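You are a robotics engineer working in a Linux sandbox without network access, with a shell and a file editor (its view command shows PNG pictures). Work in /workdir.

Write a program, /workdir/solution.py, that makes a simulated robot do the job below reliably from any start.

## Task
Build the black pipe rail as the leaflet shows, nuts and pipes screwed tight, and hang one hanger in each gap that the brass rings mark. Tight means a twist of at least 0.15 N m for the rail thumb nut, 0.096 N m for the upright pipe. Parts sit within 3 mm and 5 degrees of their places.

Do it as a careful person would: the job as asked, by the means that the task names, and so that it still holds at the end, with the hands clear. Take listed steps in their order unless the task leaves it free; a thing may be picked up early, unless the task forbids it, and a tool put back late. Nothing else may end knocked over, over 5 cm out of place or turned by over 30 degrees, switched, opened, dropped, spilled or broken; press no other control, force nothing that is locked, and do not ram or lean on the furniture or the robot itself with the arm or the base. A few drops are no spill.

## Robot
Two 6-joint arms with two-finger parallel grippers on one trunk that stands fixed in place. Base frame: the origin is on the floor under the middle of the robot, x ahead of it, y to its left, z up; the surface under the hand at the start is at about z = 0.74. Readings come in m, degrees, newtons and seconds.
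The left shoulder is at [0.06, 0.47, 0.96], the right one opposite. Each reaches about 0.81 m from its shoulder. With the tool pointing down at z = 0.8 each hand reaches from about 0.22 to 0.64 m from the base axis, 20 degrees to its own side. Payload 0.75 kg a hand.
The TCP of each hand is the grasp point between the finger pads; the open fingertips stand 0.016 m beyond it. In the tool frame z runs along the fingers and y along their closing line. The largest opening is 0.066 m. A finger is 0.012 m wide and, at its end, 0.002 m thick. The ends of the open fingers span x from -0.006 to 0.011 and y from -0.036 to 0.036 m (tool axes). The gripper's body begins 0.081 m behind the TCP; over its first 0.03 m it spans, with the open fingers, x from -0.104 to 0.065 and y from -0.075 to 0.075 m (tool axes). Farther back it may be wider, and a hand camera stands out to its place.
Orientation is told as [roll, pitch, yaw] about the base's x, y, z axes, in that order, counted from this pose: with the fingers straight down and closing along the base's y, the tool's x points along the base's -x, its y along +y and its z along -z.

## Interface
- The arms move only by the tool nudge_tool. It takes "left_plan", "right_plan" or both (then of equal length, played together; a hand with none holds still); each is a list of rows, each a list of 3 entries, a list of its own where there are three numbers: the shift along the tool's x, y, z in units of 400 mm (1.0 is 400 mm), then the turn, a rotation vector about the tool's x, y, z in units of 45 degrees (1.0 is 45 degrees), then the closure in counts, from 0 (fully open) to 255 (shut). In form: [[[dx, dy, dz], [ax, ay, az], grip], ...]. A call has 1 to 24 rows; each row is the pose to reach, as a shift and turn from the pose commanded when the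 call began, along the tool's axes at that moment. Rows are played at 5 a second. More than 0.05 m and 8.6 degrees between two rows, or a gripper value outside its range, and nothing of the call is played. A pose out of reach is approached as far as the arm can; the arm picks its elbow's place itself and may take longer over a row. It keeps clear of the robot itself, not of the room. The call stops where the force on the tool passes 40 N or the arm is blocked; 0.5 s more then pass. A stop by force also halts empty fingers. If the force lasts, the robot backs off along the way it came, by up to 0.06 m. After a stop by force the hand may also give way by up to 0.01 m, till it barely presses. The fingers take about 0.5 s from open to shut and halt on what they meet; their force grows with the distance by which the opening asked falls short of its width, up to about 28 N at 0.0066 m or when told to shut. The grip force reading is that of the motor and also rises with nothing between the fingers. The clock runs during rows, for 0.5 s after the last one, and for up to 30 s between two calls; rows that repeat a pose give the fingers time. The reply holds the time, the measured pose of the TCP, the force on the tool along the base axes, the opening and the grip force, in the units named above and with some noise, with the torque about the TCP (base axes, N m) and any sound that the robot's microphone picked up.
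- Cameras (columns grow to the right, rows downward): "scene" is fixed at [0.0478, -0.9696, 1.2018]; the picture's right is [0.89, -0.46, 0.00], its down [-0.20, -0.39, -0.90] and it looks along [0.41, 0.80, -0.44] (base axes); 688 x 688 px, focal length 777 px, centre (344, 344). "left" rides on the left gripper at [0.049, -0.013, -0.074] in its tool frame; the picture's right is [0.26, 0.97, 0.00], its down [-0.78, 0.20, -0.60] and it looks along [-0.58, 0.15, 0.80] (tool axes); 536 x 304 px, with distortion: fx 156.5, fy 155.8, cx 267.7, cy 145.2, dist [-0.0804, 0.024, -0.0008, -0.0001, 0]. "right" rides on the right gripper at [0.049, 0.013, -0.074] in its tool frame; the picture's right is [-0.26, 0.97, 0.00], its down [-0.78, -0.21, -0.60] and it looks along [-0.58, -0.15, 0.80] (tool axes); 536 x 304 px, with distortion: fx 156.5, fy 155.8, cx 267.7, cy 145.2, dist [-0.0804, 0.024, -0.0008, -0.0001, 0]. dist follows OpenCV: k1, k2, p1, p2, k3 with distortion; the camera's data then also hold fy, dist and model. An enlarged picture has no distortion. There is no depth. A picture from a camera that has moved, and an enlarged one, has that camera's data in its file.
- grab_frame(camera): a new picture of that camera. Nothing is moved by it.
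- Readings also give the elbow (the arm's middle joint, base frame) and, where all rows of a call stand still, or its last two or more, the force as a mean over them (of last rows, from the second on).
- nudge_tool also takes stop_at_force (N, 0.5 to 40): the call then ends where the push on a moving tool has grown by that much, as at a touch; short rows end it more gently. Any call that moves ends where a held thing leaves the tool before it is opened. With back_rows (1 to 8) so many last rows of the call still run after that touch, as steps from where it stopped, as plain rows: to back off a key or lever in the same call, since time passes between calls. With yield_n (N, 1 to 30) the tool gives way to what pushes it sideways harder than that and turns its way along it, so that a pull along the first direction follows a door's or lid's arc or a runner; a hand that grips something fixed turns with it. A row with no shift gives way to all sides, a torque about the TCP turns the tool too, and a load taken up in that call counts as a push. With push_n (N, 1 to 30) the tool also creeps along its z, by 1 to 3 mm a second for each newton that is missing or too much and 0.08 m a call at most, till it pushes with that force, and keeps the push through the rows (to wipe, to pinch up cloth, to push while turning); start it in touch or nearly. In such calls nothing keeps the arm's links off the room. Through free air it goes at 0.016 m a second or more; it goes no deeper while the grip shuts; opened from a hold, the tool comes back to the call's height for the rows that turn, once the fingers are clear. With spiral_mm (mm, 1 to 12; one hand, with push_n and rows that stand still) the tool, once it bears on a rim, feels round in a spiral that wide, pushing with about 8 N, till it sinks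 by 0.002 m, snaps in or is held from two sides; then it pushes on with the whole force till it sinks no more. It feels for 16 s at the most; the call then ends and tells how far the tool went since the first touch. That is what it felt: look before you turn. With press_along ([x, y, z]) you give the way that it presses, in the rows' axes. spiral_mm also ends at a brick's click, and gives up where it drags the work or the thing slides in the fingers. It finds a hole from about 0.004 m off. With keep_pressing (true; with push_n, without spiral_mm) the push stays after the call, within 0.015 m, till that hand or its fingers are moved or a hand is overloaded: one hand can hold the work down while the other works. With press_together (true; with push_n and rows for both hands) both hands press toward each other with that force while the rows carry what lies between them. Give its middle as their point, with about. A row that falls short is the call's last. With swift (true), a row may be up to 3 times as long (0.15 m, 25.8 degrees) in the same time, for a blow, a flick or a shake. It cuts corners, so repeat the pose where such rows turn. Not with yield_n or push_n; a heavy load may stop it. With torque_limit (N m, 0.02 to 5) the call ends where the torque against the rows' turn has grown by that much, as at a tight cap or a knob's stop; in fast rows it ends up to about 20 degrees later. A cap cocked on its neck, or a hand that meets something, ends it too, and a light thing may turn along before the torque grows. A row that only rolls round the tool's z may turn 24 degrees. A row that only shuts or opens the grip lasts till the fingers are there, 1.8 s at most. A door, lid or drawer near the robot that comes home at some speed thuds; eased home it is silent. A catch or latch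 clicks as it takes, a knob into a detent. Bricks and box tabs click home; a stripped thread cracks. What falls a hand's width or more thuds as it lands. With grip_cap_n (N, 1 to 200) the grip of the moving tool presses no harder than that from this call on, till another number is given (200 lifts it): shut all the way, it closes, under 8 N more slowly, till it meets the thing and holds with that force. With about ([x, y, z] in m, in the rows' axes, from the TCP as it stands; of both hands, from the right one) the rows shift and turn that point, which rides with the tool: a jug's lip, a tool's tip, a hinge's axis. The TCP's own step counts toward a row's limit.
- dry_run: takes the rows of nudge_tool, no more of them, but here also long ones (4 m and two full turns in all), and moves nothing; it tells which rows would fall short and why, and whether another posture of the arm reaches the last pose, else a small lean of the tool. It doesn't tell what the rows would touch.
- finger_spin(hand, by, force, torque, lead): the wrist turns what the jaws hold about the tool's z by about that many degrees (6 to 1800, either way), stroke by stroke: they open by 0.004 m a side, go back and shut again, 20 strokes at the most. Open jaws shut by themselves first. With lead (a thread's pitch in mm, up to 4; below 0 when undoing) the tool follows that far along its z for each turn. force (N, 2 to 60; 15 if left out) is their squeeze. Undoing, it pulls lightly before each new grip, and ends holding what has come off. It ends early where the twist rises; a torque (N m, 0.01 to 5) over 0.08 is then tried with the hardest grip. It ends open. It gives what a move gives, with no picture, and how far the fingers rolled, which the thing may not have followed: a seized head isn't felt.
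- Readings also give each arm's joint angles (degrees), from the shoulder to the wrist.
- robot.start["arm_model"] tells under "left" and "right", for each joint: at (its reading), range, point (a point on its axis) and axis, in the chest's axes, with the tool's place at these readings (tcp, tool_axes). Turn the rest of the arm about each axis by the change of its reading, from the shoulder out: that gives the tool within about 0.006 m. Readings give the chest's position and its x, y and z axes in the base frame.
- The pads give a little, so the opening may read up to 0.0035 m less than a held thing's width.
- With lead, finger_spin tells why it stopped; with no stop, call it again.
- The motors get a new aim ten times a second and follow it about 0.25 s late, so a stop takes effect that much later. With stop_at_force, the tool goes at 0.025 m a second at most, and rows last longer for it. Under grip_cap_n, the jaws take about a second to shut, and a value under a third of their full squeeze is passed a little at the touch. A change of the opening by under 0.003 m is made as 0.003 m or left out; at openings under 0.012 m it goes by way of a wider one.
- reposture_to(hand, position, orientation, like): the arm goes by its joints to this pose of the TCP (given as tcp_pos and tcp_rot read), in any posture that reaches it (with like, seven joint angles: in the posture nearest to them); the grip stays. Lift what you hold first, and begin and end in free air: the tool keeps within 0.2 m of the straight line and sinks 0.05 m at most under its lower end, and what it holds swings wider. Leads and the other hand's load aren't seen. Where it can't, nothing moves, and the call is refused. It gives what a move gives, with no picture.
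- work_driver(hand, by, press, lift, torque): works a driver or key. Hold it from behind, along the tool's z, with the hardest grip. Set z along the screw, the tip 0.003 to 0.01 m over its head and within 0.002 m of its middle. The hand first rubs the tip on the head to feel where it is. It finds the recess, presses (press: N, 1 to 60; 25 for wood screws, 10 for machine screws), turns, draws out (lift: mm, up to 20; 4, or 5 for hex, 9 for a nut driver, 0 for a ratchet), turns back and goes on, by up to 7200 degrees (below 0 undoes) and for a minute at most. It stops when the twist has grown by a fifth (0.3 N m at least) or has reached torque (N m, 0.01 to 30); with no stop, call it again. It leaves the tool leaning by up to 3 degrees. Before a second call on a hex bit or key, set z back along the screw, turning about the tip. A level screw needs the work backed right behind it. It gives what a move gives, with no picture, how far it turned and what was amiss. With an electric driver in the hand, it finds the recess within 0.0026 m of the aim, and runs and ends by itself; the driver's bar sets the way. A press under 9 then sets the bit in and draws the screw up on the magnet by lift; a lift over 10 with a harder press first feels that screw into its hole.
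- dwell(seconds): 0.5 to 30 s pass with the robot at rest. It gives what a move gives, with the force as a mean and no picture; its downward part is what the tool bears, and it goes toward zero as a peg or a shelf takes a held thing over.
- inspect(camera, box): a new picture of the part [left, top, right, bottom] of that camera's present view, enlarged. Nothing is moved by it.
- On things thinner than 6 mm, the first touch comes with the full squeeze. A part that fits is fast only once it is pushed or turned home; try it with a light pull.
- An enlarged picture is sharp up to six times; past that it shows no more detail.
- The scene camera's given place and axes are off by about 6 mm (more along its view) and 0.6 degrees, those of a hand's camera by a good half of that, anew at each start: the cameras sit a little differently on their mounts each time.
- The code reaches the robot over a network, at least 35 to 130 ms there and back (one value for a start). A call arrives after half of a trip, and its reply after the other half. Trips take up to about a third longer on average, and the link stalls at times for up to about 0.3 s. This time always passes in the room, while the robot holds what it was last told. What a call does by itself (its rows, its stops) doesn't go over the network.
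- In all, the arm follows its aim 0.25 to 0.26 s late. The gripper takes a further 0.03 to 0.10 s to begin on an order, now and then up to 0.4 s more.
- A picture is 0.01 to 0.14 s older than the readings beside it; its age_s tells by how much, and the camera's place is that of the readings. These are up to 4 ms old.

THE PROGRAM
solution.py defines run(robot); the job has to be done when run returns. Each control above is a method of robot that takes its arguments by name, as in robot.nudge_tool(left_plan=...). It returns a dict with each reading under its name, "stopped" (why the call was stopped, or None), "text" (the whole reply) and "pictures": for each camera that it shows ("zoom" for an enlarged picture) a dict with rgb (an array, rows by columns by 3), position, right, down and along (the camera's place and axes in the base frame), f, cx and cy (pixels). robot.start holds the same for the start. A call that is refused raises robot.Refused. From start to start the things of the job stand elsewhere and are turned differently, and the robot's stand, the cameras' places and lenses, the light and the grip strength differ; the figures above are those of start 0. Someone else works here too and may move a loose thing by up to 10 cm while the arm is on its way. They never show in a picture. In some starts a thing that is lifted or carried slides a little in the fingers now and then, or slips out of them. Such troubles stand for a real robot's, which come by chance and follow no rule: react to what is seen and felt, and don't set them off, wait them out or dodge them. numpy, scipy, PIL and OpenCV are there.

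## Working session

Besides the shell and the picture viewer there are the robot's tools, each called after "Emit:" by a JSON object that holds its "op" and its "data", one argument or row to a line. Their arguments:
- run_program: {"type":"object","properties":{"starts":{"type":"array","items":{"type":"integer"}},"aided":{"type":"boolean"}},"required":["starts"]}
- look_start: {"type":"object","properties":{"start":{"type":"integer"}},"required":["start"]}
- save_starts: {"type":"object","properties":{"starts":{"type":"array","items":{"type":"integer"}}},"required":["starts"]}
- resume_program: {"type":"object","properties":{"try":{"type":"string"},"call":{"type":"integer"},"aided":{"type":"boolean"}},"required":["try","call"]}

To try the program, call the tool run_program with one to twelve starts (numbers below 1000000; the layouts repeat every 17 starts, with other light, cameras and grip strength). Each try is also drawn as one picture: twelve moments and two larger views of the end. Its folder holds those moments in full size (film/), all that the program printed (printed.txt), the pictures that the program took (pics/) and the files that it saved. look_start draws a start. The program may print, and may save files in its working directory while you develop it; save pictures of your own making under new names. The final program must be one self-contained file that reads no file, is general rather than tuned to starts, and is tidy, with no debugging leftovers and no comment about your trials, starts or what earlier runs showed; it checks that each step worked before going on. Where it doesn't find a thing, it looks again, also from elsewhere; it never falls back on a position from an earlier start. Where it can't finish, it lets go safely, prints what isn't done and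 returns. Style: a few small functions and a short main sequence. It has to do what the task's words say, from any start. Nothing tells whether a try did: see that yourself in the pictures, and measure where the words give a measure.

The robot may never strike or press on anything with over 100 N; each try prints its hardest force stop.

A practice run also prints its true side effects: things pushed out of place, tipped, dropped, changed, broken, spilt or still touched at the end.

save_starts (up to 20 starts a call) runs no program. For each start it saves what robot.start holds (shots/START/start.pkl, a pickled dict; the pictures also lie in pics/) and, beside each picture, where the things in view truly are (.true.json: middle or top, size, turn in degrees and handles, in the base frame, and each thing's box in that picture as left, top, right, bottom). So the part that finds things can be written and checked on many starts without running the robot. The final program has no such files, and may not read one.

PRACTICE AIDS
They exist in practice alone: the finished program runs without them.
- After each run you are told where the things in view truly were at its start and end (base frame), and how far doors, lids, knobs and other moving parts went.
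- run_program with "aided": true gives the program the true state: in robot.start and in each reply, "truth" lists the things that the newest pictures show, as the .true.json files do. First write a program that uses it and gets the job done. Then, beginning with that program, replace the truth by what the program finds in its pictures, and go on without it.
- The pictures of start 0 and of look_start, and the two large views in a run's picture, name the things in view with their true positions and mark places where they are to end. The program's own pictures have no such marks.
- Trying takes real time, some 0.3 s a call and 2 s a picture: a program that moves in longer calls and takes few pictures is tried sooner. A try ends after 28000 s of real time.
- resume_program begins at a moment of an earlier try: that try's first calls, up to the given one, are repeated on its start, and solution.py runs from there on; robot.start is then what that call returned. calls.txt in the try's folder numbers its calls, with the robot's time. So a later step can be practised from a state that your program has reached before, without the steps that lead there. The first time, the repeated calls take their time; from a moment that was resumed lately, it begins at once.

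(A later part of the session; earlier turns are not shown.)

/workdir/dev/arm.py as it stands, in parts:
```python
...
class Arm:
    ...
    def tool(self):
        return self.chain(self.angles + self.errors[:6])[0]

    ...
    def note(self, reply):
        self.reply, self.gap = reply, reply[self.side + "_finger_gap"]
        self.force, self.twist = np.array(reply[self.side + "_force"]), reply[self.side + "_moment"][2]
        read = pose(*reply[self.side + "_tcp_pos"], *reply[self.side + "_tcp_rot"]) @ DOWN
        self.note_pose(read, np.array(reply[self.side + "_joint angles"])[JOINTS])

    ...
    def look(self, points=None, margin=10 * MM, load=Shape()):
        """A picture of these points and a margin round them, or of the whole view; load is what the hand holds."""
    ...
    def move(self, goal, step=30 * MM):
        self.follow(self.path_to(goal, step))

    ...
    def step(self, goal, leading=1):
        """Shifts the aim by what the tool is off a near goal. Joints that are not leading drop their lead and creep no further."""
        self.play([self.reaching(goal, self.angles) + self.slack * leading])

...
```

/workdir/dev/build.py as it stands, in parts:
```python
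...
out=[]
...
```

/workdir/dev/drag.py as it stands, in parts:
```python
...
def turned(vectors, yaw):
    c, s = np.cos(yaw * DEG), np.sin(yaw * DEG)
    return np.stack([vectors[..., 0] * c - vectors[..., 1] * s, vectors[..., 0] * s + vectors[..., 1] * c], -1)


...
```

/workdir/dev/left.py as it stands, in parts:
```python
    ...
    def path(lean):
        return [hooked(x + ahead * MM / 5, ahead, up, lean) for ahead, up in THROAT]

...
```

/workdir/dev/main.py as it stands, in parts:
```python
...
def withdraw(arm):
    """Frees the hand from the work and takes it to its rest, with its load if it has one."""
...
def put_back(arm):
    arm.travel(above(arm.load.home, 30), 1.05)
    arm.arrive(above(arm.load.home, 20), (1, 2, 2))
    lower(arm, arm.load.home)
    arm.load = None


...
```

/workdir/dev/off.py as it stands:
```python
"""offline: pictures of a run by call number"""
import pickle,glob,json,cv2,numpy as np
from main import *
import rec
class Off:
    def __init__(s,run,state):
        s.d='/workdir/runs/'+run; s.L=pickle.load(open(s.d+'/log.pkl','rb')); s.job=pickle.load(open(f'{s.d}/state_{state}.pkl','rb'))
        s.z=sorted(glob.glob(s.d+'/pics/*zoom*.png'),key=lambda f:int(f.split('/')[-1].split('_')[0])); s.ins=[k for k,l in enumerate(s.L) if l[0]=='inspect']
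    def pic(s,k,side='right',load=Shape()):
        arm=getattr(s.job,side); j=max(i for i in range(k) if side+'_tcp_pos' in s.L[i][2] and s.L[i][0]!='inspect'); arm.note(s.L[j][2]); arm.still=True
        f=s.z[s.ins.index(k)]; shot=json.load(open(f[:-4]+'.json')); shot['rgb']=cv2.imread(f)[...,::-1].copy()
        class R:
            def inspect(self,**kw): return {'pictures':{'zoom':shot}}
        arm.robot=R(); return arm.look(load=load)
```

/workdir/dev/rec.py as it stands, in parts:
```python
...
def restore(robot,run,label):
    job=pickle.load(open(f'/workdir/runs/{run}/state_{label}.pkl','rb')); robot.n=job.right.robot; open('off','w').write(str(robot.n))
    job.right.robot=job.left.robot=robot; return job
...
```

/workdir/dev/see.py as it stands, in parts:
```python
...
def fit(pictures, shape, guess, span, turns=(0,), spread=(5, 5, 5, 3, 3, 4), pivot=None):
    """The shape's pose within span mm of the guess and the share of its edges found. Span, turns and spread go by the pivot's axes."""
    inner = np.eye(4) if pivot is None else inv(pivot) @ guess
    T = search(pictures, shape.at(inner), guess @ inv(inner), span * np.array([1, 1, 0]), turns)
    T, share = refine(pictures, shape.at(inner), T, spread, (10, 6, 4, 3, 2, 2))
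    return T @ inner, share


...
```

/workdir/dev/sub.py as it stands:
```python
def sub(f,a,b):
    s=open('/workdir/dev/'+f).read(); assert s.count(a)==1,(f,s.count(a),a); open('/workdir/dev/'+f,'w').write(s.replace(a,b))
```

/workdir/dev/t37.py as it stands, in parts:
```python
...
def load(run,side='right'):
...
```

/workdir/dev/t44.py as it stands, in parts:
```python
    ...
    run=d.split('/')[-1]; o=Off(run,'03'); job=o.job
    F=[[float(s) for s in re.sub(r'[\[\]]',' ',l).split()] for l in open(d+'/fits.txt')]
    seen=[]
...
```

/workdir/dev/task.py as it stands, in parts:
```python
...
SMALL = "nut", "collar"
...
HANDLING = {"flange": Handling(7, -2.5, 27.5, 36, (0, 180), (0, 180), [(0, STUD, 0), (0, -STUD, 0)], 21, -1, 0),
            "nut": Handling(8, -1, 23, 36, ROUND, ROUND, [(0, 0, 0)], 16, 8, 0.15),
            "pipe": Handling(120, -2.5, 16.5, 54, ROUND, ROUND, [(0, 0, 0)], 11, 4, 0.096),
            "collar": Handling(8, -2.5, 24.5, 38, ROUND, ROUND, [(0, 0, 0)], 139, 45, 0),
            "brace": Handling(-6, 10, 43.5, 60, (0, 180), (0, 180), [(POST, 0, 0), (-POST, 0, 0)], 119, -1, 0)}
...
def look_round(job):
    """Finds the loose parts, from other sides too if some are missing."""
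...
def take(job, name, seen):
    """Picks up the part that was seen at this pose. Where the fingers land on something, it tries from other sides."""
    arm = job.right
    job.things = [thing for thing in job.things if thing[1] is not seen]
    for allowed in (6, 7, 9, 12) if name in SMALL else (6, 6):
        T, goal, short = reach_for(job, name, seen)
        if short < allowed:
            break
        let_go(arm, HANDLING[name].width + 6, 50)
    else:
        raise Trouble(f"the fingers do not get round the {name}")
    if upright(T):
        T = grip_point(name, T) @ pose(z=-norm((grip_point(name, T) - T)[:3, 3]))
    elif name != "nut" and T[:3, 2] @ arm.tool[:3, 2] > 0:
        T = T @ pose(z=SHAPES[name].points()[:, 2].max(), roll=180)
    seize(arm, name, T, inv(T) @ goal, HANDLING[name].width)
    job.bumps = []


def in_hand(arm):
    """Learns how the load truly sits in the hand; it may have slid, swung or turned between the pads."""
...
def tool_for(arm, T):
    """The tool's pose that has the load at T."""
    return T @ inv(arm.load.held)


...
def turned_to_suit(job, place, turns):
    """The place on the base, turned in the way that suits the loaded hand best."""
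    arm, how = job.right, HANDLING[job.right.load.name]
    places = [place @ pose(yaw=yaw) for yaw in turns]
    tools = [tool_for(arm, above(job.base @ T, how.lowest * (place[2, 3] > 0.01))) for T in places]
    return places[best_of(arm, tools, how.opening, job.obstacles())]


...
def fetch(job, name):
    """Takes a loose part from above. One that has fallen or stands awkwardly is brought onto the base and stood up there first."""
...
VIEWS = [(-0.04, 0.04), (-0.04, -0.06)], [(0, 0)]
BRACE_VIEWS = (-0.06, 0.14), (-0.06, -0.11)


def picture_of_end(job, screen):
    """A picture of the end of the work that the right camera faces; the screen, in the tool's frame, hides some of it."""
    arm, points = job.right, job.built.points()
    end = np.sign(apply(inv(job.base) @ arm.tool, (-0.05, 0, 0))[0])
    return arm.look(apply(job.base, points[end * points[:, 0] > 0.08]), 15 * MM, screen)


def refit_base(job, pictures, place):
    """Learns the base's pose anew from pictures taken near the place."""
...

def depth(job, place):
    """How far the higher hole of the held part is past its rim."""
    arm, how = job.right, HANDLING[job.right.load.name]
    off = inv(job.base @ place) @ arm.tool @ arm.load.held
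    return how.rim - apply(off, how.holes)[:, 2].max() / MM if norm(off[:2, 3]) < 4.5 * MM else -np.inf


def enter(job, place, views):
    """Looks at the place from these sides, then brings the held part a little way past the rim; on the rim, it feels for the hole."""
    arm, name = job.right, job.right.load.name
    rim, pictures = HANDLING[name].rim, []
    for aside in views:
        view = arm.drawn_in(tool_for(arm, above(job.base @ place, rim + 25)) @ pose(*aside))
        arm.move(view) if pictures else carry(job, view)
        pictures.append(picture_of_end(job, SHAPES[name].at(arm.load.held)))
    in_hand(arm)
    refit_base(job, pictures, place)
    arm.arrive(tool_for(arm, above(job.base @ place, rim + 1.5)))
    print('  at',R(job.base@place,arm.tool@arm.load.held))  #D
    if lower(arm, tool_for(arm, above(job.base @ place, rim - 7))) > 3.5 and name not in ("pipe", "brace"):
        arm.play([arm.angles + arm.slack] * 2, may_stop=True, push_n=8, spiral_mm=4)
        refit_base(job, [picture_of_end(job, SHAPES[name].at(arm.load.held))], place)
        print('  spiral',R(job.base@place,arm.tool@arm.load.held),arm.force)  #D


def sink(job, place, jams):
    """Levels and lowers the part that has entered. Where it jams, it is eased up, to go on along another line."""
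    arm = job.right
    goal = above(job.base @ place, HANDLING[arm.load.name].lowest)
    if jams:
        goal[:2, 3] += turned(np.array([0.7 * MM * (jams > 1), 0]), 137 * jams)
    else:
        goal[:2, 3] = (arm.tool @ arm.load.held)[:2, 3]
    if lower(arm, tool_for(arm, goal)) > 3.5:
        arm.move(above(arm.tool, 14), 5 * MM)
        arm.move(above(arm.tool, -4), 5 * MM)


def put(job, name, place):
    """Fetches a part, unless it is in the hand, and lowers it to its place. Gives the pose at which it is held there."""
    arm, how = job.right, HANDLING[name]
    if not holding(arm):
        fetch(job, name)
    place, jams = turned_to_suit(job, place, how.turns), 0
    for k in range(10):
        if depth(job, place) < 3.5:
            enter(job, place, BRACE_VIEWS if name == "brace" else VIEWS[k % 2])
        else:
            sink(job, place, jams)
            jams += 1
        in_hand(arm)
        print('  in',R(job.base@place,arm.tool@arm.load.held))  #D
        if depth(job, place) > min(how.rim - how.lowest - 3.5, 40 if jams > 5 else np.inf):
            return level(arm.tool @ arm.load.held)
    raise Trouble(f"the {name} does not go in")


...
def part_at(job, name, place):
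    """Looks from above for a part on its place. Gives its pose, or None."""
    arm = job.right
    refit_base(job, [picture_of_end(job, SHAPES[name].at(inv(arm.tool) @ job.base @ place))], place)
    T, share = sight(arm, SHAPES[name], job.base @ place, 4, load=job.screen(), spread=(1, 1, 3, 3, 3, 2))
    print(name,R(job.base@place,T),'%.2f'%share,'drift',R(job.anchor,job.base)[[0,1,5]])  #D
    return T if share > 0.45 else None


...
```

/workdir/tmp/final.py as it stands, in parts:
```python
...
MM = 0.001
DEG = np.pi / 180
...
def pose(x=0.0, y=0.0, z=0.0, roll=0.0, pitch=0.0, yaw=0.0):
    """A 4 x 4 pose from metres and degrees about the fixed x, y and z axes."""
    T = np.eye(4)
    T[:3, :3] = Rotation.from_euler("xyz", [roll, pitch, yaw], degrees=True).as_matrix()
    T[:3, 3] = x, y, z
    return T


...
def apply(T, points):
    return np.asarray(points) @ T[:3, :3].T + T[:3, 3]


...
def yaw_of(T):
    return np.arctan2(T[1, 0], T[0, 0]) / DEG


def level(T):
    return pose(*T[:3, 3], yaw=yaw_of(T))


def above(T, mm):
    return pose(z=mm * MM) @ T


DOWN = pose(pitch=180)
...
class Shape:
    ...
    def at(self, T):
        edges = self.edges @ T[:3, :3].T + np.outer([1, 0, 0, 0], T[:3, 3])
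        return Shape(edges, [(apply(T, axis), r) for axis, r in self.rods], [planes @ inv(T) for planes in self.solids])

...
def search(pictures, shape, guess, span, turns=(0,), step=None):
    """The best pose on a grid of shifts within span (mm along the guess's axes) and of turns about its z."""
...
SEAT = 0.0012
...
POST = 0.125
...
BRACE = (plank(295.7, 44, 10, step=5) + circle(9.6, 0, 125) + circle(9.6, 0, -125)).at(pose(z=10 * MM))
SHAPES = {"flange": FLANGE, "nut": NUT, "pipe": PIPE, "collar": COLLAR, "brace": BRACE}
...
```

View /workdir/tmp/a.png

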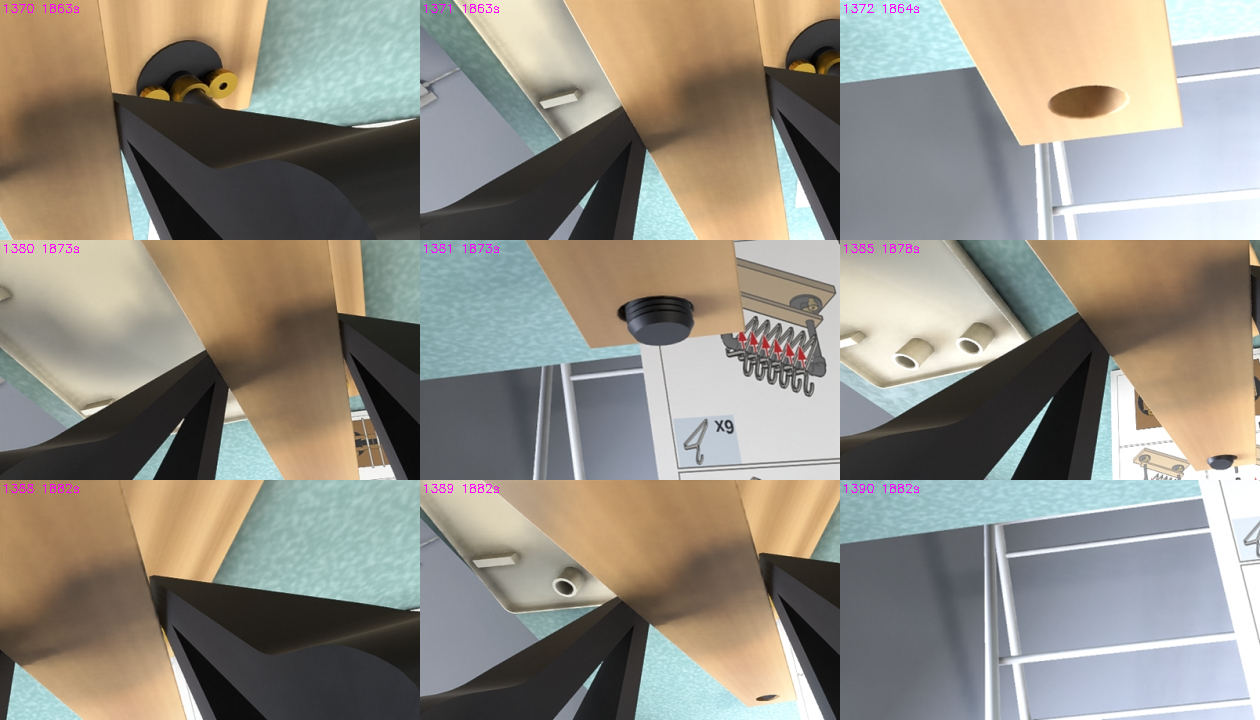

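```bash
cd /workdir/runs; for d in 05[234]*; do s=$(sed -n '/>> 12/,/== 12/p' $d/out.txt | grep -c "^  at"); [ $s -gt 0 ] && echo -n "${d: -3}:$s "; done; echo; for d in 05[234]*; do s=$(sed -n '/>> 12/,/== 12/p' $d/out.txt | grep -c "^  at"); [ $s -gt 1 ] && { echo $d; sed -n '/>> 12/,/== 12/p' $d/out.txt | cut -c1-120 | head -24; }; done; for d in 054*; do sed -n '/>> 12/,/== 12/p' $d/out.txt | grep -A3 -m1 "^  at" | tr '\n' '|' | sed 's/  */ /g' | cut -c1-230; echo; done
```

```text
155:2 156:1 157:1 158:2 161:2 162:1 163:2 166:1 169:1 170:1 173:1 177:1 180:1 181:1 182:2 184:1 188:1 
053_start155
>> 12 the brace
take brace [ 471.1 -560.4  756.3] [ 1.   0.4 -0.1 -0.2 -0.   0.1] 0.94 tilt 0
  lower 18.9 left 2.1 owed 8.0 dF 11.5 [3.  2.1 0.2]
  at [ -0.1   0.6 120.1   0.1  -0.1   0.1]
  lower 8.1 left -0.3 owed 0.3 dF -0.2 [0.5 0.3 0.1]
  inhand [-1.5  0.   0.1  0.  -0.3  0.1] 0.79 0.0432
  in [ -1.9   0.6 111.5   0.   -0.3   0.3]
  lower 112.5 left 52.9 owed 8.7 dF 13.4 [ 1.1 52.9  0.3]
  inhand [ 0.3  0.2  0.4 -0.1 -2.5  0.3] 0.69 0.0432
  in [-2.  -0.6 56.4 -0.3 -2.1  0.2]
  lower 57.2 left 48.8 owed 5.5 dF 9.6 [ 0.4 48.8  0.2]
  inhand [ 0.4 -0.   1.2 -0.4 -5.2  0.2] 0.70 0.0432
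  in [-2.8 -1.8 52.3 -0.6 -4.7 -0.2]
  lower 52.8 left 50.5 owed 7.4 dF 12.9 [ 0.2 50.5  0.5]
  inhand [ 0.5 -0.1  1.6 -0.1 -6.3 -0.2] 0.70 0.0432
  in [-4.2 -2.5 52.2 -0.9 -4.9 -0.6]
  lower 52.7 left 50.7 owed 7.7 dF 11.1 [ 0.2 50.7  0.6]
  inhand [ 0.3 -0.1  1.5  0.1 -7.  -0.4] 0.76 0.0432
  in [-8.2 -5.5 51.2 -1.  -5.2 -0.8]
  lower 51.8 left 55.8 owed 10.4 dF 9.1 [ 3.5 55.8  1.3]
  inhand [ 0.7 -0.2  2.2  0.2 -1.2 -0.3] 0.76 0.0432
  in [-6.5 -4.1 58.9  0.5 -1.3 -0.6]
  lower 59.8 left 62.3 owed 11.6 dF 11.3 [ 0.7 62.3  0.6]
  inhand [-0.3  0.2 -1.5 -0.1 -1.3 -0.1] 0.87 0.0432
053_start158
>> 12 the brace
take brace [ 422.8 -518.8  757.7] [ 6.1 -2.5 -0.   0.1 -0.2 -0.3] 0.95 tilt 0
  lower 19.9 left 2.6 owed 0.8 dF 14.6 [1.7 2.6 0.9]
  inhand [-0.2  0.1  1.2 -0.3  0.3  0.7] 0.79 0.0432
  at [  0.4   0.2 121.3  -0.1  -0.1   0. ]
  lower 9.3 left -0.4 owed -0.0 dF 1.6 [0.6 0.4 0.2]
  inhand [-1.2 -0.1  0.4  0.1 -1.6  0.1] 0.78 0.0432
  in [ -0.8   0.5 111.6   0.2  -1.8   0.2]
  at [  0.1  -0.3 121.2   0.    0.   -0.3]
  lower 9.2 left -0.4 owed -0.2 dF 0.4 [0.1 0.4 0.1]
  in [  0.7  -0.3 110.6   0.   -0.    0.2]
  lower 111.6 left -0.5 owed -1.4 dF -0.1 [1.3 0.5 0.3]
  inhand [-0.7  0.2  1.1  0.1 -0.3 -0.2] 0.56 0.0432
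  in [-0.7 -0.8 -0.6 -0.1 -0.1 -0.1]
  post [ 0.3  0.  -1.4 -0.2 -0.1  0.1] 0.81
brace [-0.   1.4  0.2  0.6 -0.4  0.2] 0.82 drift [ 15.6 -10.4   4.6]
== 12: call 1319 t=1782 cpu=90 22:48
053_start161
>> 12 the brace
take brace [ 416.9 -562.8  756.9] [ 9.9  5.5  0.2 -0.2  0.5  0.1] 0.94 tilt 0
  lower 19.4 left 2.9 owed 4.8 dF 14.2 [0.2 2.9 0.3]
  inhand [-1.2  0.1 -0.1  0.2  0.3  0. ] 0.86 0.0432
  post [ 0.3 -2.1 -1.1  0.1  0.   1. ] 0.67
  at [ -0.4  -0.  121.4   0.1   0.1  -0.1]
  lower 9.4 left -1.5 owed 0.4 dF 2.1 [0.8 1.5 0.3]
  inhand [-0.1 -0.  -0.8  0.3  4.9 -0.1] 0.73 0.0432
  in [  0.5  -0.1 109.5   0.2   4.6  -0.2]
  at [  0.4  -0.5 119.7  -0.2  -0.2  -0.1]
  lower 7.6 left -0.7 owed 0.5 dF 0.0 [0.5 0.7 0.2]
  in [  0.6   0.  111.4   0.    0.5  -0. ]
  lower 112.5 left 2.1 owed 7.2 dF 12.2 [0.7 2.1 0.1]
  in [ 0.8 -0.2  0.6  0.  -0.  -0.4]
  post [ 1.1  0.5 -0.1  0.2 -0.  -0.2] 0.81
brace [ 2.2 -0.5 -0.   0.7  0.6 -0.1] 0.81 drift [ 1.9 -0.1 -1.8]
== 12: call 1537 t=2186 cpu=93 22:52
053_start163
>> 12 the brace
take brace [ 428.1 -616.9  758. ] [ 0.7 -0.2 -0.3 -0.2  0.1 -0.6] 0.90 tilt 0
  lower 18.2 left -0.7 owed -0.7 dF -0.4 [0.9 0.7 0.4]
  ! 1215 row 5 (right hand): the held thing left the tool
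TROUBLE call 1215 Trouble('stopped in row 5 (right hand): the held thing left the tool') play < follow < move < travel <
survey b(423,-612)
take brace [ 424.9 -613.1  758. ] [ 0.8 -1.1 -0.4  0.  -0.  -0. ] 0.88 tilt 0
  lower 18.3 left 0.4 owed -1.0 dF -0.3 [2.  0.4 0.5]
  inhand [ 3.3 -0.1  1.5  0.  -0.7 -0. ] 0.81 0.0432
  at [ -1.6  -0.  120.1   0.2  -0.1   0.3]
  lower 8.1 left 0.8 owed 4.2 dF 11.6 [1.4 0.8 0.2]
  inhand [-5.3 -0.1 -5.5 -0.1  5.  -0.6] 0.79 0.0432
  in [ -5.7   1.2 107.4   0.1   4.9  -0.6]
  inhand [ 1.2  0.1 -3.2 -0.1  1.7  0.4] 0.82 0.0432
  post [-6.7 -5.8 -0.3  0.   0.   2. ] 0.77
  at [ -0.5  -0.1 120.1  -0.1  -0.1  -0.2]
  lower 8.1 left -0.6 owed 0.0 dF 0.3 [1.7 0.6 0.2]
  inhand [-1.1  0.   0.4  0.  -0.2 -0. ] 0.84 0.0432
  in [ -0.2  -0.9 111.4  -0.   -0.   -0.1]
  lower 112.4 left 0.6 owed 3.3 dF 9.9 [0.5 0.6 0.3]
  in [-0.1 -0.9 -0.1  0.2 -0.  -0. ]
  post [ 1.2 -0.1 -1.1  0.1 -0.1  0.1] 0.81
brace [-2.2 -0.6  1.2  0.9 -0.8  0. ] 0.87 drift [-7.5 -3.2  1.1]
== 12: call 1374 t=1810 cpu=105 22:48
054_start182
>> 12 the brace
take brace [ 278.5 -159.4  757.3] [11.4  5.1  0.   0.  -0.  -1.5] 0.31 tilt 22
TROUBLE call 1586 Trouble('the brace is no longer where it was') take < fetch < put < fit_part
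survey b(423,-562)
take brace [ 425.7 -563.1  757.9] [ 1.8 -0.3  0.2 -0.2  0.2  0. ] 0.94 tilt 0
  lower 18.8 left -0.1 owed -0.9 dF -0.2 [2.1 0.1 0.5]
  at [ -0.2   0.5 120.1  -0.2  -0.1  -0.3]
  lower 8.0 left -0.6 owed 0.8 dF 2.7 [0.5 0.6 0.3]
  inhand [-1.1  0.   0.1 -0.   2.1 -0. ] 0.74 0.0432
  in [ -0.8   0.2 111.3   0.3   2.    0.1]
  inhand [ 4.9  0.3 -5.7  0.2 18.   1. ] 0.35 0.0436
  post [ 9.1  4.  -0.1 -0.   0.   2. ] 0.04
  post [ 28.1 -37.    0.2  -0.    0.    8.9] 0.03
TROUBLE call 1684 Trouble('the base is not where it was') refit_base < enter < put < fit_part
  lower 20.6 left -0.1 owed -0.5 dF 2.0 [1.6 0.1 0.3]
survey b(424,-561)
take brace [ 427.3 -561.5  757.1] [ 2.6  0.1 -0.7 -0.1  0.1  0.1] 0.90 tilt 0
  lower 18.8 left -0.3 owed -2.1 dF 0.4 [0.2 0.3 0.3]
  inhand [-2.8 -0.1  0.3  0.2 -0.1 -0.2] 0.84 0.0432
  at [ -0.4  -0.2 119.9  -0.    0.1   0.1]
  lower 7.9 left -0.8 owed -0.4 dF 0.7 [0.4 0.8 0.3]
  inhand [ 1.4 -0.2 -0.2 -0.   0.2  0.1] 0.80 0.0432
  in [  1.5  -0.8 110.8  -0.2   0.    0. ]
  lower 111.8 left 0.0 owed -0.6 dF 0.5 [0.8 0.  0.2]
 at [ 0. 0.1 121. -0. 0.1 0.2]| lower 9.0 left -1.2 owed -1.8 dF -0.5 [0.7 1.2 0.1]| in [ 0.6 -0.7 110.6 -0. 0.2 -0.1]| lower 111.6 left -0.0 owed 1.7 dF 3.0 [0.9 0. 0.1]|


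 at [ 0.2 -0.3 120.5 0.1 0.3 -0.2]| lower 8.5 left -1.1 owed -1.5 dF 0.6 [0.3 1.1 0.2]| in [ -0.2 -0.2 111.1 0.1 -0.1 0.2]| lower 112.1 left 0.4 owed 0.7 dF 3.3 [1.5 0.4 0.5]|


 at [ -0.4 -0.5 120.5 0. -0. -0.1]| lower 8.5 left 0.1 owed -1.3 dF -0.6 [0.7 0.1 0.3]| in [ 0.4 0.2 111.7 -0.3 0.4 0.1]| lower 112.8 left 0.2 owed 0.2 dF 1.9 [1.6 0.2 0.2]|

 at [ 0.3 0. 120.7 0.3 0. -0.3]| lower 8.7 left -0.4 owed -0.3 dF -0.5 [1.6 0.4 0.6]| in [ -0.6 -1.8 112. -0.6 0. 0.3]| lower 113.0 left 0.2 owed 0.8 dF 3.0 [0.3 0.2 0.2]|

 at [ 0.3 -0.3 120. 0.1 -0. -0. ]| lower 8.0 left 0.4 owed -0.5 dF -0.5 [0.4 0.4 0.2]| inhand [-0.8 -0.1 -2.6 0.1 1.8 -0.3] 0.79 0.0429| in [ -0.5 -0.1 109.7 0.2 1.8 -0.5]|

 at [ -0.2 0.5 120.1 -0.2 -0.1 -0.3]| lower 8.0 left -0.6 owed 0.8 dF 2.7 [0.5 0.6 0.3]| inhand [-1.1 0. 0.1 -0. 2.1 -0. ] 0.74 0.0432| in [ -0.8 0.2 111.3 0.3 2. 0.1]|

 at [ 0.6 -0.1 121.5 -0. -0.1 0.1]| lower 9.5 left -1.3 owed -0.4 dF -0.1 [0.3 1.3 0.1]| in [ 0. -0.6 110.5 -0.1 0.2 0.2]| lower 111.5 left -0.7 owed 0.3 dF 4.7 [0.4 0.7 0.2]|


 at [ 0.5 -0.3 120.9 -0. -0. -0.3]| lower 8.9 left -1.5 owed -1.5 dF -1.0 [0.6 1.5 0.2]| in [ -1.1 -0.8 110.4 0. 0.1 -0. ]| lower 111.4 left 26.8 owed 7.7 dF 9.5 [ 1.3 26.8 0.2]|
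```

```bash
cd /workdir/runs; python - <<'E'
import glob,re,pickle,numpy as np
for d in sorted(glob.glob('04[5-9]*')+glob.glob('05[0-4]*')):
    try: s=open(d+'/out.txt').read()
    except: continue
    m=re.search(r'>> 12 .*?== 12: call (\d+)',s,re.S)
    if not m: continue
    v=lambda k:[np.array(x.split(),float) for x in re.findall(r'^  %s \[([^\]]*)\]'%k,m.group(0),re.M)]
    A,I=v('at'),v('in')
    if not A or not I: continue
    L=pickle.load(open(d+'/log.pkl','rb')); n=int(m.group(1)); 
    try: n-=int(open(d+'/off').read())
    except: pass
    r=[l[2] for l in L[n-12:n] if 'right_tcp_rot' in l[2]][0]
    print(d[:3],d[-3:],len(A),'tool yaw %4.0f'%r['right_tcp_rot'][2],'at',A[0][[0,1,5]],'in',I[0][[0,1,4,5]],'end',I[-1][[0,1,5]],len(I))
E
```

```text
053 156 1 tool yaw    0 at [-0.3  0.5  0.2] in [-1.4  1.   0.3 -0.1] end [-1.   0.9  0.1] 2
053 157 1 tool yaw   -1 at [-0.4 -0.1  0.2] in [ 2.6 -1.   0.   0. ] end [ 0.1 -1.2  0.1] 2
053 158 2 tool yaw    6 at [0.4 0.2 0. ] in [-0.8  0.5 -1.8  0.2] end [-0.7 -0.8 -0.1] 3
053 161 2 tool yaw   -3 at [-0.4 -0.  -0.1] in [ 0.5 -0.1  4.6 -0.2] end [ 0.8 -0.2 -0.4] 3
053 162 1 tool yaw    0 at [-0.1 -0.3  0. ] in [ 0.7  0.6 -0.   0.1] end [-0.7  0.9 -0.2] 2
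053 163 2 tool yaw   -2 at [-1.6 -0.   0.3] in [-5.7  1.2  4.9 -0.6] end [-0.1 -0.9 -0. ] 3
053 166 1 tool yaw   -5 at [ 0.2  0.5 -0.1] in [ 0.6 -0.4 -0.4  0.1] end [-2.1 -2.1 -0.1] 5
053 169 1 tool yaw    5 at [ 0.  -0.4  0.1] in [-1.4 -1.4 -0.3 -0. ] end [-0.8 -0.3  0.5] 2
054 170 1 tool yaw   -2 at [0.  0.1 0.2] in [ 0.6 -0.7  0.2 -0.1] end [ 0.3  0.2 -0.1] 2
054 173 1 tool yaw   -2 at [ 0.2 -0.3 -0.2] in [-0.2 -0.2 -0.1  0.2] end [1.4 0.1 0.2] 2
054 177 1 tool yaw   -4 at [-0.4 -0.5 -0.1] in [0.4 0.2 0.4 0.1] end [ 1.6  1.9 -0.2] 2
054 180 1 tool yaw   -3 at [ 0.3  0.  -0.3] in [-0.6 -1.8  0.   0.3] end [-0.6 -1.9  0.2] 2
054 181 1 tool yaw    4 at [ 0.3 -0.3 -0. ] in [-0.5 -0.1  1.8 -0.5] end [-0.4  0.3 -0.2] 2
054 182 2 tool yaw  -20 at [-0.2  0.5 -0.3] in [-0.8  0.2  2.   0.1] end [ 1.  -1.5  0.2] 3
054 184 1 tool yaw   -2 at [ 0.6 -0.1  0.1] in [ 0.  -0.6  0.2  0.2] end [ 1.2 -0.4  0.1] 2
054 188 1 tool yaw    0 at [ 0.5 -0.3 -0.3] in [-1.1 -0.8  0.1 -0. ] end [-0.9 -1.2 -0.1] 3
```

```bash
cd /workdir/dev; cat > t50.py <<'E'
from off import *
import re
for d in sorted(glob.glob('/workdir/runs/05[34]*')):
    s=open(d+'/out.txt').read(); m=re.search(r'== 11: call (\d+).*?== 12: call (\d+)',s,re.S)
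    if not m: continue
    o=Off(d.split('/')[-1],'11'); job=o.job; a,b=int(m.group(1)),int(m.group(2)); n=len(job.built.edges)
    F=[[float(x) for x in re.sub(r'[\[\]]',' ',l).split()] for l in open(d+'/fits.txt')]
    i=next(i for i,f in enumerate(F) if f[0]>a and f[1]==n); k1=max(k for k in o.ins if k<=F[i][0]-1); ks=[k for k in o.ins if k<=F[i+1][0]][-4:-2]
    held=inv(pose(z=(-6+7)*MM)@DOWN@pose(10*MM,0,-9*MM)); P=[o.pic(k,load=BRACE.at(held)) for k in ks]
    B0=job.base; T,share=fit(P,job.built,B0,10,(-2,0,2),(5,5,1.5,.2,.2,2),B0); T=level(T)
    singles=[level(fit([p],job.built,T,2,(0,),(5,5,.01,.01,.01,2),T@pose(POST))[0]) for p in P]
    pit=[x.split()[4] for x in re.findall(r'^  in \[([^\]]*)\]',m.group(0),re.M)][0]
    print(d[-3:],'%.2f'%share,'near',R(B0@pose(-POST),T@pose(-POST))[[0,1,2,5]],'far',R(B0@pose(POST),T@pose(POST))[:2],'singles',[R(T@pose(POST),S@pose(POST))[[0,1,5]] for S in singles],'pitch',pit)
E
python t50.py | sed 's/array//g'
```

```text
156 0.71 near [ 0.4 -1.8  1.3  0.6] far [0.4 0.7] singles [([ 0.5, -0.2, -0.2]), ([-0.3,  0. , -0.4])] pitch 0.3
157 0.77 near [-0.4 -1.3 -0.8  0.2] far [-0.4 -0.6] singles [([0.1, 0.2, 0.4]), ([-0.1, -0.1, -0.4])] pitch 0.
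158 0.75 near [0.6 0.6 0.2 0.1] far [0.6 0.9] singles [([-0.3,  0.1,  0.1]), ([0.1, 0. , 0.1])] pitch -1.8
161 0.68 near [ 0.3 -4.4 -1.1  1.1] far [0.3 0.2] singles [([ 1.3, -0.4, -0.9]), ([-0.2, -0.1, -0.5])] pitch 4.6
162 0.79 near [-0.3  0.5  0.4  0.1] far [-0.3  0.7] singles [([-0.3,  0.4,  0.4]), ([ 0. , -0.1, -0.1])] pitch -0.
163 0.68 near [ 0.9  1.4 -0.1 -0.3] far [0.9 0. ] singles [([-1.4,  0.6,  0.8]), ([0.1, 0. , 0.2])] pitch 4.9
166 0.78 near [ 0.1 -0.2  0.2  0.3] far [0.1 0.8] singles [([ 0.2, -0.1, -0.2]), ([-0.2, -0.1, -0.1])] pitch -0.4
169 0.74 near [ 0.6  1.5 -0.2 -0.1] far [0.6 1. ] singles [([-1. ,  0.1,  0.3]), ([0.1, 0. , 0.1])] pitch -0.3
170 0.73 near [-0.2 -0.1 -0.5  0. ] far [-0.2  0.1] singles [([-0.3,  0.2,  0.3]), ([ 0.1, -0.1, -0.4])] pitch 0.2
173 0.76 near [-0.2  0.8  0.7 -0.1] far [-0.2  0.6] singles [([-0.7,  0.3,  0.3]), ([0. , 0. , 0.1])] pitch -0.1
177 0.73 near [ 0.5 -1.4 -0.6  0.3] far [0.5 0.1] singles [([-0.3,  0.1,  0. ]), ([ 0.2, -0. ,  0.4])] pitch 0.4
180 0.76 near [ 0.5  0.  -0.5  0.1] far [0.5 0.5] singles [([-0.1,  0.1, -0.2]), ([-0. , -0.1,  0. ])] pitch 0.
181 0.68 near [-0.2 -0.9  1.   0.4] far [-0.2  0.9] singles [([-0.1,  0. ,  0. ]), ([ 0.1, -0. ,  0.1])] pitch 1.8
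182 0.63 near [-0.3 -0.1  0.5  0.1] far [-0.3  0.3] singles [([-0.4,  0.4,  0.6]), ([ 0. , -0.1, -0.1])] pitch 2.
184 0.71 near [-0.6 -0.4  1.   0.2] far [-0.6  0.4] singles [([-0. , -0.1, -0. ]), ([ 0. , -0. , -0.3])] pitch 0.2
188 0.78 near [-0.1 -1.  -0.1  0.2] far [-0.1 -0.2] singles [([0.1, 0.1, 0.3]), ([-0. ,  0. , -0.2])] pitch 0.1
```

```bash
cd /workdir/dev; cat > /tmp/e4.py <<'E'
from sub import sub
sub('task.py','''BRACE_VIEWS = (-0.06, 0.14), (-0.06, -0.11)
''','''BRACE_VIEWS = (0.01, 0, 0, 0, 0, 90), (-0.06, 0.14), (-0.06, -0.11)
SWINGS = [0, 0.45, -0.45, 0.8, -0.8, 1.2, -1.2]
''')
sub('task.py','''def picture_of_end(job, screen):
    """A picture of the end of the work that the right camera faces; the screen, in the tool's frame, hides some of it."""
    arm, points = job.right, job.built.points()
    end = np.sign(apply(inv(job.base) @ arm.tool, (-0.05, 0, 0))[0])
    return arm.look(apply(job.base, points[end * points[:, 0] > 0.08]), 15 * MM, screen)
''','''def pictures_of_ends(job, screen):
    """Pictures of the end or ends of the work that the right camera faces; the screen, in the tool's frame, hides some of it."""
    arm, points = job.right, job.built.points()
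    x = apply(inv(job.base) @ arm.tool, (-0.05, 0, 0))[0]
    return [arm.look(apply(job.base, points[end * points[:, 0] > 0.08]), 15 * MM, screen) for end in (1, -1) if end * x > -0.03]
''')
sub('task.py','pictures.append(picture_of_end(job, SHAPES[name].at(arm.load.held)))','pictures += pictures_of_ends(job, SHAPES[name].at(arm.load.held))')
sub('task.py','refit_base(job, [picture_of_end(job, SHAPES[name].at(arm.load.held))], place)','refit_base(job, pictures_of_ends(job, SHAPES[name].at(arm.load.held)), place)')
sub('task.py','refit_base(job, [picture_of_end(job, SHAPES[name].at(inv(arm.tool) @ job.base @ place))], place)','refit_base(job, pictures_of_ends(job, SHAPES[name].at(inv(arm.tool) @ job.base @ place)), place)')
a=open('task.py').read(); i=a.index('def depth(job'); j=a.index('def enter(')
sub('task.py',a[i:j],'''def depths(job, place):
    """How far each hole of the held part is past its rim."""
    arm, how = job.right, HANDLING[job.right.load.name]
    off = inv(job.base @ place) @ arm.tool @ arm.load.held
    over = norm(off[:2, 3]) < (20 if arm.load.name == "brace" else 4.5) * MM
    return np.where(over, how.rim - apply(off, how.holes)[:, 2] / MM, -np.inf)


''')
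sub('task.py','''def sink(job''','''def swing_in(job, place, turn):
    """With one hole of the brace on its pipe, swings the other end by some degrees and presses it down."""
    arm = job.right
    T = arm.tool @ arm.load.held
    pivot = pose(*apply(T, (np.copysign(POST, -T[2, 0]), 0, 0)))
    T = pivot @ pose(yaw=yaw_of(job.base @ place) - yaw_of(T) + turn) @ inv(pivot) @ T
    for goal in T, above(level(T), -1):
        arm.move(tool_for(arm, goal), 4 * MM)
        arm.step(tool_for(arm, goal))
        print('  swing',turn,R(job.base@place,arm.tool@arm.load.held))  #D


def sink(job''')
sub('task.py','''    place, jams = turned_to_suit(job, place, how.turns), 0
    for k in range(10):
        if depth(job, place) < 3.5:
            enter(job, place, BRACE_VIEWS if name == "brace" else VIEWS[k % 2])
        else:
            sink(job, place, jams)
            jams += 1
''','''    place, jams, swings = turned_to_suit(job, place, how.turns), 0, SWINGS * (name == "brace")
    for k in range(10 + len(swings)):
        if depths(job, place).min() > 3.5:
            sink(job, place, jams)
            jams += 1
        elif depths(job, place).max() > 3.5 and swings:
            swing_in(job, place, swings.pop(0))
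        else:
            enter(job, place, BRACE_VIEWS if name == "brace" else VIEWS[k % 2])
''')
sub('task.py','if depth(job, place) > min(','if depths(job, place).min() > min(')
E
PYTHONPATH=. python /tmp/e4.py; grep -n "picture_of_end\|depth(" *.py | grep -v "^t[0-9]"; cat >> go.py <<'E'


def brace_trials(robot,run,errors):
    """dev: enters the brace with deliberate errors at the near end, swings it in, lifts it off again"""
    import task
    job=restore(robot,run,'11'); arm=job.right; arm.note(robot.start); job.left.note(robot.start); job.bumps=[]
    fetch(job,'brace'); place=turned_to_suit(job,pose(z=SEAT+37*MM),(0,180)); real=task.refit_base
    for n,(near,far) in enumerate(errors):
        def wrong(job,pictures,place):
            real(job,pictures,place); print('  singles',[R(job.base@pose(e*POST),level(fit([p],job.built,job.base,2,(0,),(5,5,.01,.01,.01,.01))[0])@pose(e*POST))[:2].tolist() for p,e in zip(pictures,(1,-1,1,1))])
            job.base=job.base@pose(y=(near+far)/2*MM,yaw=(far-near)/250/DEG)
        task.refit_base=wrong; print('>> trial',near,far,'call',robot.n)
        enter(job,place,BRACE_VIEWS); in_hand(arm); print('  depths',depths(job,place).round(1))
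        for turn in SWINGS:
            if depths(job,place).min()>3.5 or depths(job,place).max()<3.5: break
            swing_in(job,place,turn); in_hand(arm); print('  depths',depths(job,place).round(1),'hand pitch %.0f'%(np.arcsin(arm.tool[0,2])/DEG))
        for k in range(8):
            if depths(job,place).max()<-5: break
            start=arm.tool; t0=np.ptp(depths(job,place)); arm.move(above(start,12),3*MM); in_hand(arm); print('  lift',depths(job,place).round(1),R(job.base@place,arm.tool@arm.load.held)[[0,1,5]])
            if np.ptp(depths(job,place))>t0+10:
                arm.move(pose(*turned(np.array([1.2*MM,0]),137*k))@start,3*MM); in_hand(arm); print('  back',depths(job,place).round(1))
        else: print('STUCK'); return
        if abs(arm.load.held[2,0])>.2:
            print('regrip'); put_back(arm); withdraw(arm); look_round(job); fetch(job,'brace')
E
cat > ../solution.py <<'E'
import sys; sys.path.insert(0,'/workdir/dev')
from go import *
@wrap
def run(robot):
    brace_trials(robot,'054_start173',[(0,0),(3,0),(-3,0),(4.5,0),(0,0),(-4.5,0),(0,3.5),(2.2,0),(0,0),(-2.2,0)])
E
grep "== 11" ../runs/054_start173/out.txt; python -c "import go"
```

```text
== 11: call 1275 t=1676 cpu=97 23:57
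```

Emit:
{"op": "resume_program", "data": {
  "try": "054_start173",
  "call": 1275
}}

```text
start 173: the program ran to its end; ended at 2075 s after 416 calls; force stops 0; side effects: rail brace is still touched; picture: runs/060_start173/film.png
truly, at the start (base frame, m): oak base middle [0.441, -0.083, 0.761], turned 89.0 degrees; pipe flange middle [0.412, -0.354, 0.752], turned -90.0 degrees; brass collar middle [0.523, -0.354, 0.754], turned -125.0 degrees; pipe flange middle [0.412, -0.446, 0.752], turned -90.0 degrees; brass collar middle [0.529, -0.458, 0.754], turned 172.0 degrees; oak brace middle [0.461, -0.518, 0.763], turned 0.0 degrees; top rail middle [0.476, 0.327, 0.765], turned 1.0 degrees; small hanger middle [0.353, 0.207, 0.796], turned 1.0 degrees; small hanger middle [0.387, 0.208, 0.796], turned 1.0 degrees; small hanger middle [0.421, 0.208, 0.796], turned 1.0 degrees; small hanger middle [0.455, 0.209, 0.796], turned 1.0 degrees; small hanger middle [0.489, 0.209, 0.796], turned 1.0 degrees; small hanger middle [0.523, 0.21, 0.796], turned 1.0 degrees; rail thumb nut middle [0.324, -0.217, 0.75], turned -26.0 degrees; rail thumb nut middle [0.335, -0.378, 0.754], turned -90.0 degrees; upright pipe middle [0.575, -0.354, 0.819], turned -90.0 degrees
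truly, at the end (base frame, m): oak base middle [0.423, -0.213, 0.761], turned 173.0 degrees; pipe flange middle [0.547, -0.228, 0.77], turned 174.0 degrees; brass collar middle [0.548, -0.228, 0.789], turned -145.0 degrees; pipe flange middle [0.299, -0.2, 0.77], turned 174.0 degrees; brass collar middle [0.299, -0.199, 0.789], turned -122.0 degrees; oak brace middle [0.429, -0.217, 0.947], turned -5.0 degrees; top rail middle [0.476, 0.327, 0.765], turned 1.0 degrees; small hanger middle [0.353, 0.207, 0.796], turned 1.0 degrees; small hanger middle [0.387, 0.208, 0.796], turned 1.0 degrees; small hanger middle [0.421, 0.208, 0.796], turned 1.0 degrees; small hanger middle [0.455, 0.209, 0.796], turned 1.0 degrees; small hanger middle [0.489, 0.209, 0.796], turned 1.0 degrees; small hanger middle [0.523, 0.21, 0.796], turned 1.0 degrees; rail thumb nut middle [0.551, -0.2, 0.777], turned 20.0 degrees; rail thumb nut middle [0.302, -0.171, 0.777], turned -24.0 degrees; upright pipe middle [0.547, -0.228, 0.842], turned -80.0 degrees
STUCK
```

```bash
cd /workdir; sed 's/  */ /g' runs/060_start173/out.txt | cut -c1-150 | head -170
```

```text
take brace [ 457.2 -515.5 758. ] [-6.1 -5.9 0.1 0.1 -0.2 -0.3] 0.92 tilt 0 
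 lower 18.7 left 0.3 owed -0.8 dF -0.7 [0.5 0.3 0. ]
>> trial 0 0 call 1293
 inhand [-0.7 -0.1 0.5 -0.1 -0.9 -0.2] 0.75 0.0432
 singles [[0.0, -0.2], [0.5, -0.0], [-0.3, -0.2], [0.4, 0.5]]
 at [ 0.2 0.1 120.6 -0. 0.1 -0.1]
 lower 8.6 left -0.3 owed 0.2 dF -0.8 [1.1 0.3 0.2]
 depths [7.5 7.9]
 lift [-3.9 -4.4] [ 0.7 -0.9 0.1]
 lift [-16.4 -17.3] [ 0.5 -0.7 0. ]
>> trial 3 0 call 1329
 singles [[-0.2, -0.0], [0.2, -0.0], [-0.3, -0.6], [0.6, 0.2]]
 at [ -0.7 -0.2 119.5 -0. 0.2 -0.1]
 lower 7.6 left -0.1 owed -0.7 dF 0.4 [0.2 0.1 0.3]
 inhand [-0.2 -0. -0.6 -0.1 3. 0.1] 0.69 0.0432
 depths [14.2 1.5]
 swing 0 [ -0.1 0. 110.5 0.2 2.9 0.1]
 swing 0 [ 0.6 -0.7 110. -0.1 0. 0. ]
 inhand [ 0.2 -0.1 -1.1 -0.1 3.5 0.1] 0.75 0.0432
 depths [17.7 2.2] hand pitch 2
 swing 0.45 [ 0. -1.6 108.8 -0.2 3.5 1. ]
 swing 0.45 [ -0. -2.1 106.7 -0.2 0.2 0.4]
 depths [12.7 10.9] hand pitch 5
 lift [ 1.1 -1.5] [-0. -1.6 0.3]
 lift [-10.7 -13.8] [ 0.1 -1.5 0.3]
>> trial -3 0 call 1370
 post [ 0. -1.3 0. 0. -0.1 0.6] 0.76
 singles [[-0.2, -0.0], [0.1, 0.0], [-0.2, -0.2], [0.4, 0.2]]
 at [ 0.1 0.6 120.9 -0.1 -0.2 0.3]
 lower 8.8 left -0.6 owed -0.4 dF 0.5 [0.6 0.6 0.2]
 depths [6.2 8.4]
 lift [-4.9 -2.9] [ 0.7 0.9 -0.2]
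 lift [-17.4 -15.2] [ 1.2 0.8 -0.2]
>> trial 4.5 0 call 1401
 post [-0.3 1.5 0. 0.1 -0.1 -0.7] 0.76
 singles [[-0.2, -0.1], [0.1, 0.0], [0.1, -0.1], [0.5, 0.3]]
 at [ -0.6 -0.2 119.8 -0.1 -0. 0.2]
 lower 7.8 left -0.3 owed 1.1 dF 0.5 [0.1 0.3 0.2]
 inhand [-0.5 0. -0.6 0. 3.1 0. ] 0.80 0.0432
 depths [14.6 1.4]
 swing 0 [ -0.1 0.4 110. 0.3 3. -0.2]
 swing 0 [ 0.5 0.6 110.4 0.3 -0.1 -0.1]
 inhand [-0.1 0.1 -0.9 -0.1 3.8 -0. ] 0.77 0.0432
 depths [17.4 1.5] hand pitch 9
 swing 0.45 [ -0.4 -1.1 109.4 0.1 3.6 0.7]
 swing 0.45 [ 1.3 -2.3 108.2 -0.1 -0.3 0.5]
 inhand [ 0.8 -0. -1.1 -0.1 4. 0.5] 0.78 0.0432
 depths [19.6 3.7] hand pitch 13
 lift [ 7.6 -8.7] [ 1.4 -0.8 0.7]
 lift [ -4.5 -20.3] [ 1. -0.4 0.9]
 lift [-16.2 -32.4] [ 1.1 -1.1 0.9]
regrip
 lower 19.8 left -0.3 owed -0.6 dF 0.5 [1.2 0.3 0.2]
survey b(455,-514)
take brace [ 456.9 -515.4 757.7] [ 1.4 -0.7 -0. -0.2 -0.1 -0.1] 0.90 tilt 0 
 lower 18.2 left -0.5 owed -1.1 dF -1.1 [0.7 0.5 0.1]
>> trial 0 0 call 1556
 inhand [-1.5 -0. -0.1 0.1 -0.1 0. ] 0.82 0.0432
 post [ 0.2 -2.2 -0. 0. -0. 1. ] 0.76
 singles [[-0.2, 0.0], [0.1, 0.0], [0.0, -0.4], [0.4, 0.1]]
 at [ -0.1 -0.3 121. 0.3 -0.1 -0.1]
 lower 9.0 left -0.5 owed -0.2 dF -0.4 [0.1 0.5 0.2]
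 depths [8. 7.4]
 lift [-2.6 -3.6] [0.4 0.1 0.1]
 lift [-14.2 -15.4] [-0.6 -0.2 0.1]
>> trial -4.5 0 call 1587
 singles [[-0.1, -0.1], [0.2, 0.0], [-0.0, -0.7], [0.4, 0.2]]
 at [ 0.1 -0.3 120. -0.2 0.4 0. ]
 lower 8.0 left -0.4 owed 1.1 dF 1.4 [0.6 0.4 0. ]
 inhand [-0.3 -0. -0.5 0.2 2.9 -0. ] 0.75 0.0432
 depths [14.4 1.8]
 swing 0 [ -0.7 -1.3 110. -0. 2.9 0.5]
 swing 0 [ -0.2 -1.5 109.1 -0.2 0. -0.2]
 inhand [-0.2 -0. -0.8 0.1 3.8 0. ] 0.74 0.0432
 depths [18.5 1.8] hand pitch 3
 swing 0.45 [ -0.6 -3.1 109. -0.1 3.8 0.6]
 swing 0.45 [ 0.2 -3.1 108.4 -0. -0.1 0.4]
 inhand [ 0.9 0. -0.9 0.1 4.8 0. ] 0.77 0.0432
 depths [21.7 1.4] hand pitch 7
 swing -0.45 [ 1.4 -1.3 107. -0.2 4.6 -0.4]
 swing -0.45 [ 1.6 -1. 105.9 0.1 -0.2 -0.5]
 inhand [-0.1 0. -1.2 0.2 5.6 -0. ] 0.82 0.0432
 depths [26. 1.9] hand pitch 12
 swing 0.8 [ 0.8 -4.3 104.7 0. 5.6 1.2]
 swing 0.8 [ 1.8 -3.7 104.1 0.2 -0.4 1. ]
 inhand [ 0.4 0.1 -1.7 0.3 7.2 0.1] 0.73 0.0432
 depths [31.3 1.4] hand pitch 17
 swing -0.8 [ 1.7 -0.4 102. 0.3 6.9 -0.8]
 swing -0.8 [ 1.6 -0.2 101.2 0.2 -0.1 -1. ]
 inhand [ 0.9 -0.1 -0.1 0.1 0.8 -0. ] 0.77 0.0432
 depths [19. 16.1] hand pitch 24
 lift [6.6 4. ] [ 1.2 0.6 -0.8]
 inhand [ 0.6 -0. -1. 0.2 4.3 -0.2] 0.88 0.0432
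 lift [ 5.7 -15.5] [ 2. 0.4 -0.9]
 back [16.1 -3.5]
 inhand [ 0.9 -0.1 -1. -0. 4.5 -0.3] 0.74 0.0431
 lift [ 15.6 -23.9] [ 3.4 0.3 -1.1]
 inhand [-2.8 0.1 0.2 0.2 -0.8 0.3] 0.77 0.0432
 back [ 23.1 -10.8]
 inhand [-0.1 0. -0.2 0.1 2. 0.1] 0.71 0.0431
 lift [ 15.7 -26.3] [ 0.8 -0.4 -0.6]
 inhand [-1.2 -0.1 -0.3 0. 1.9 -0.1] 0.84 0.0431
 lift [ 8.3 -41.8] [ 0.4 -0.5 -0.6]
 inhand [ 2.1 0. -0.9 -0.2 4.5 -0.1] 0.86 0.0431
 lift [ 7.8 -60.5] [ 4.9 -1. -0.6]
 inhand [-0. -0. 0.4 -0.3 -2.3 0.2] 0.77 0.0431
 back [ 13.5 -45.6]
 inhand [ 1.7 0. -0.4 -0.3 0.8 -0.1] 0.80 0.0431
 lift [ 13.2 -53. ] [ 4.1 -3.5 -0.4]
 inhand [ 0.4 -0. -0.5 -0.1 2.1 -0.2] 0.80 0.0431
 lift [ 12. -65.5] [ 4.3 -5.9 -0.8]
 inhand [-0.1 -0.1 0.2 -0.1 -0.9 -0.2] 0.77 0.0431
 back [ 12.7 -58. ]
STUCK
```

```bash
cd /workdir/dev; cat > /tmp/e5.py <<'E'
from sub import sub
sub('task.py','SWINGS = [0, 0.45, -0.45, 0.8, -0.8, 1.2, -1.2]','SWINGS = [0.45, -0.45, 0.85, -0.85, 0, 1.2, -1.2]')
sub('task.py','for goal in T, above(level(T), -1):','for goal in T, above(level(T), -0.4):')
sub('task.py','''        if depths(job, place).min() > 3.5:
            sink''','''        least, most = np.sort(depths(job, place))[[0, -1]]
        if least > (3.5 if most < 14 else 6):
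            sink''')
sub('task.py','elif depths(job, place).max() > 3.5 and swings:','elif most > 3.5 and swings:')
sub('task.py','if name in SMALL else (6, 6):','if name in SMALL else (6, 9):')
E
PYTHONPATH=. python /tmp/e5.py; sed -n '/^def put(/,/^def regrip/p' task.py; cp ../tmp/stub.py ../solution.py; cat ../solution.py; python -c "import go"
```

```text
def put(job, name, place):
    """Fetches a part, unless it is in the hand, and lowers it to its place. Gives the pose at which it is held there."""
    arm, how = job.right, HANDLING[name]
    if not holding(arm):
        fetch(job, name)
    place, jams, swings = turned_to_suit(job, place, how.turns), 0, SWINGS * (name == "brace")
    for k in range(10 + len(swings)):
        least, most = np.sort(depths(job, place))[[0, -1]]
        if least > (3.5 if most < 14 else 6):
            sink(job, place, jams)
            jams += 1
        elif most > 3.5 and swings:
            swing_in(job, place, swings.pop(0))
        else:
            enter(job, place, BRACE_VIEWS if name == "brace" else VIEWS[k % 2])
        in_hand(arm)
        print('  in',R(job.base@place,arm.tool@arm.load.held))  #D
        if depths(job, place).min() > min(how.rim - how.lowest - 3.5, 40 if jams > 5 else np.inf):
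            return level(arm.tool @ arm.load.held)
    raise Trouble(f"the {name} does not go in")


def regrip(arm, name, T, wrist):
import sys; sys.path.insert(0,'/workdir/dev')
from go import *
@wrap
def run(robot): go(robot,tries=4)
```

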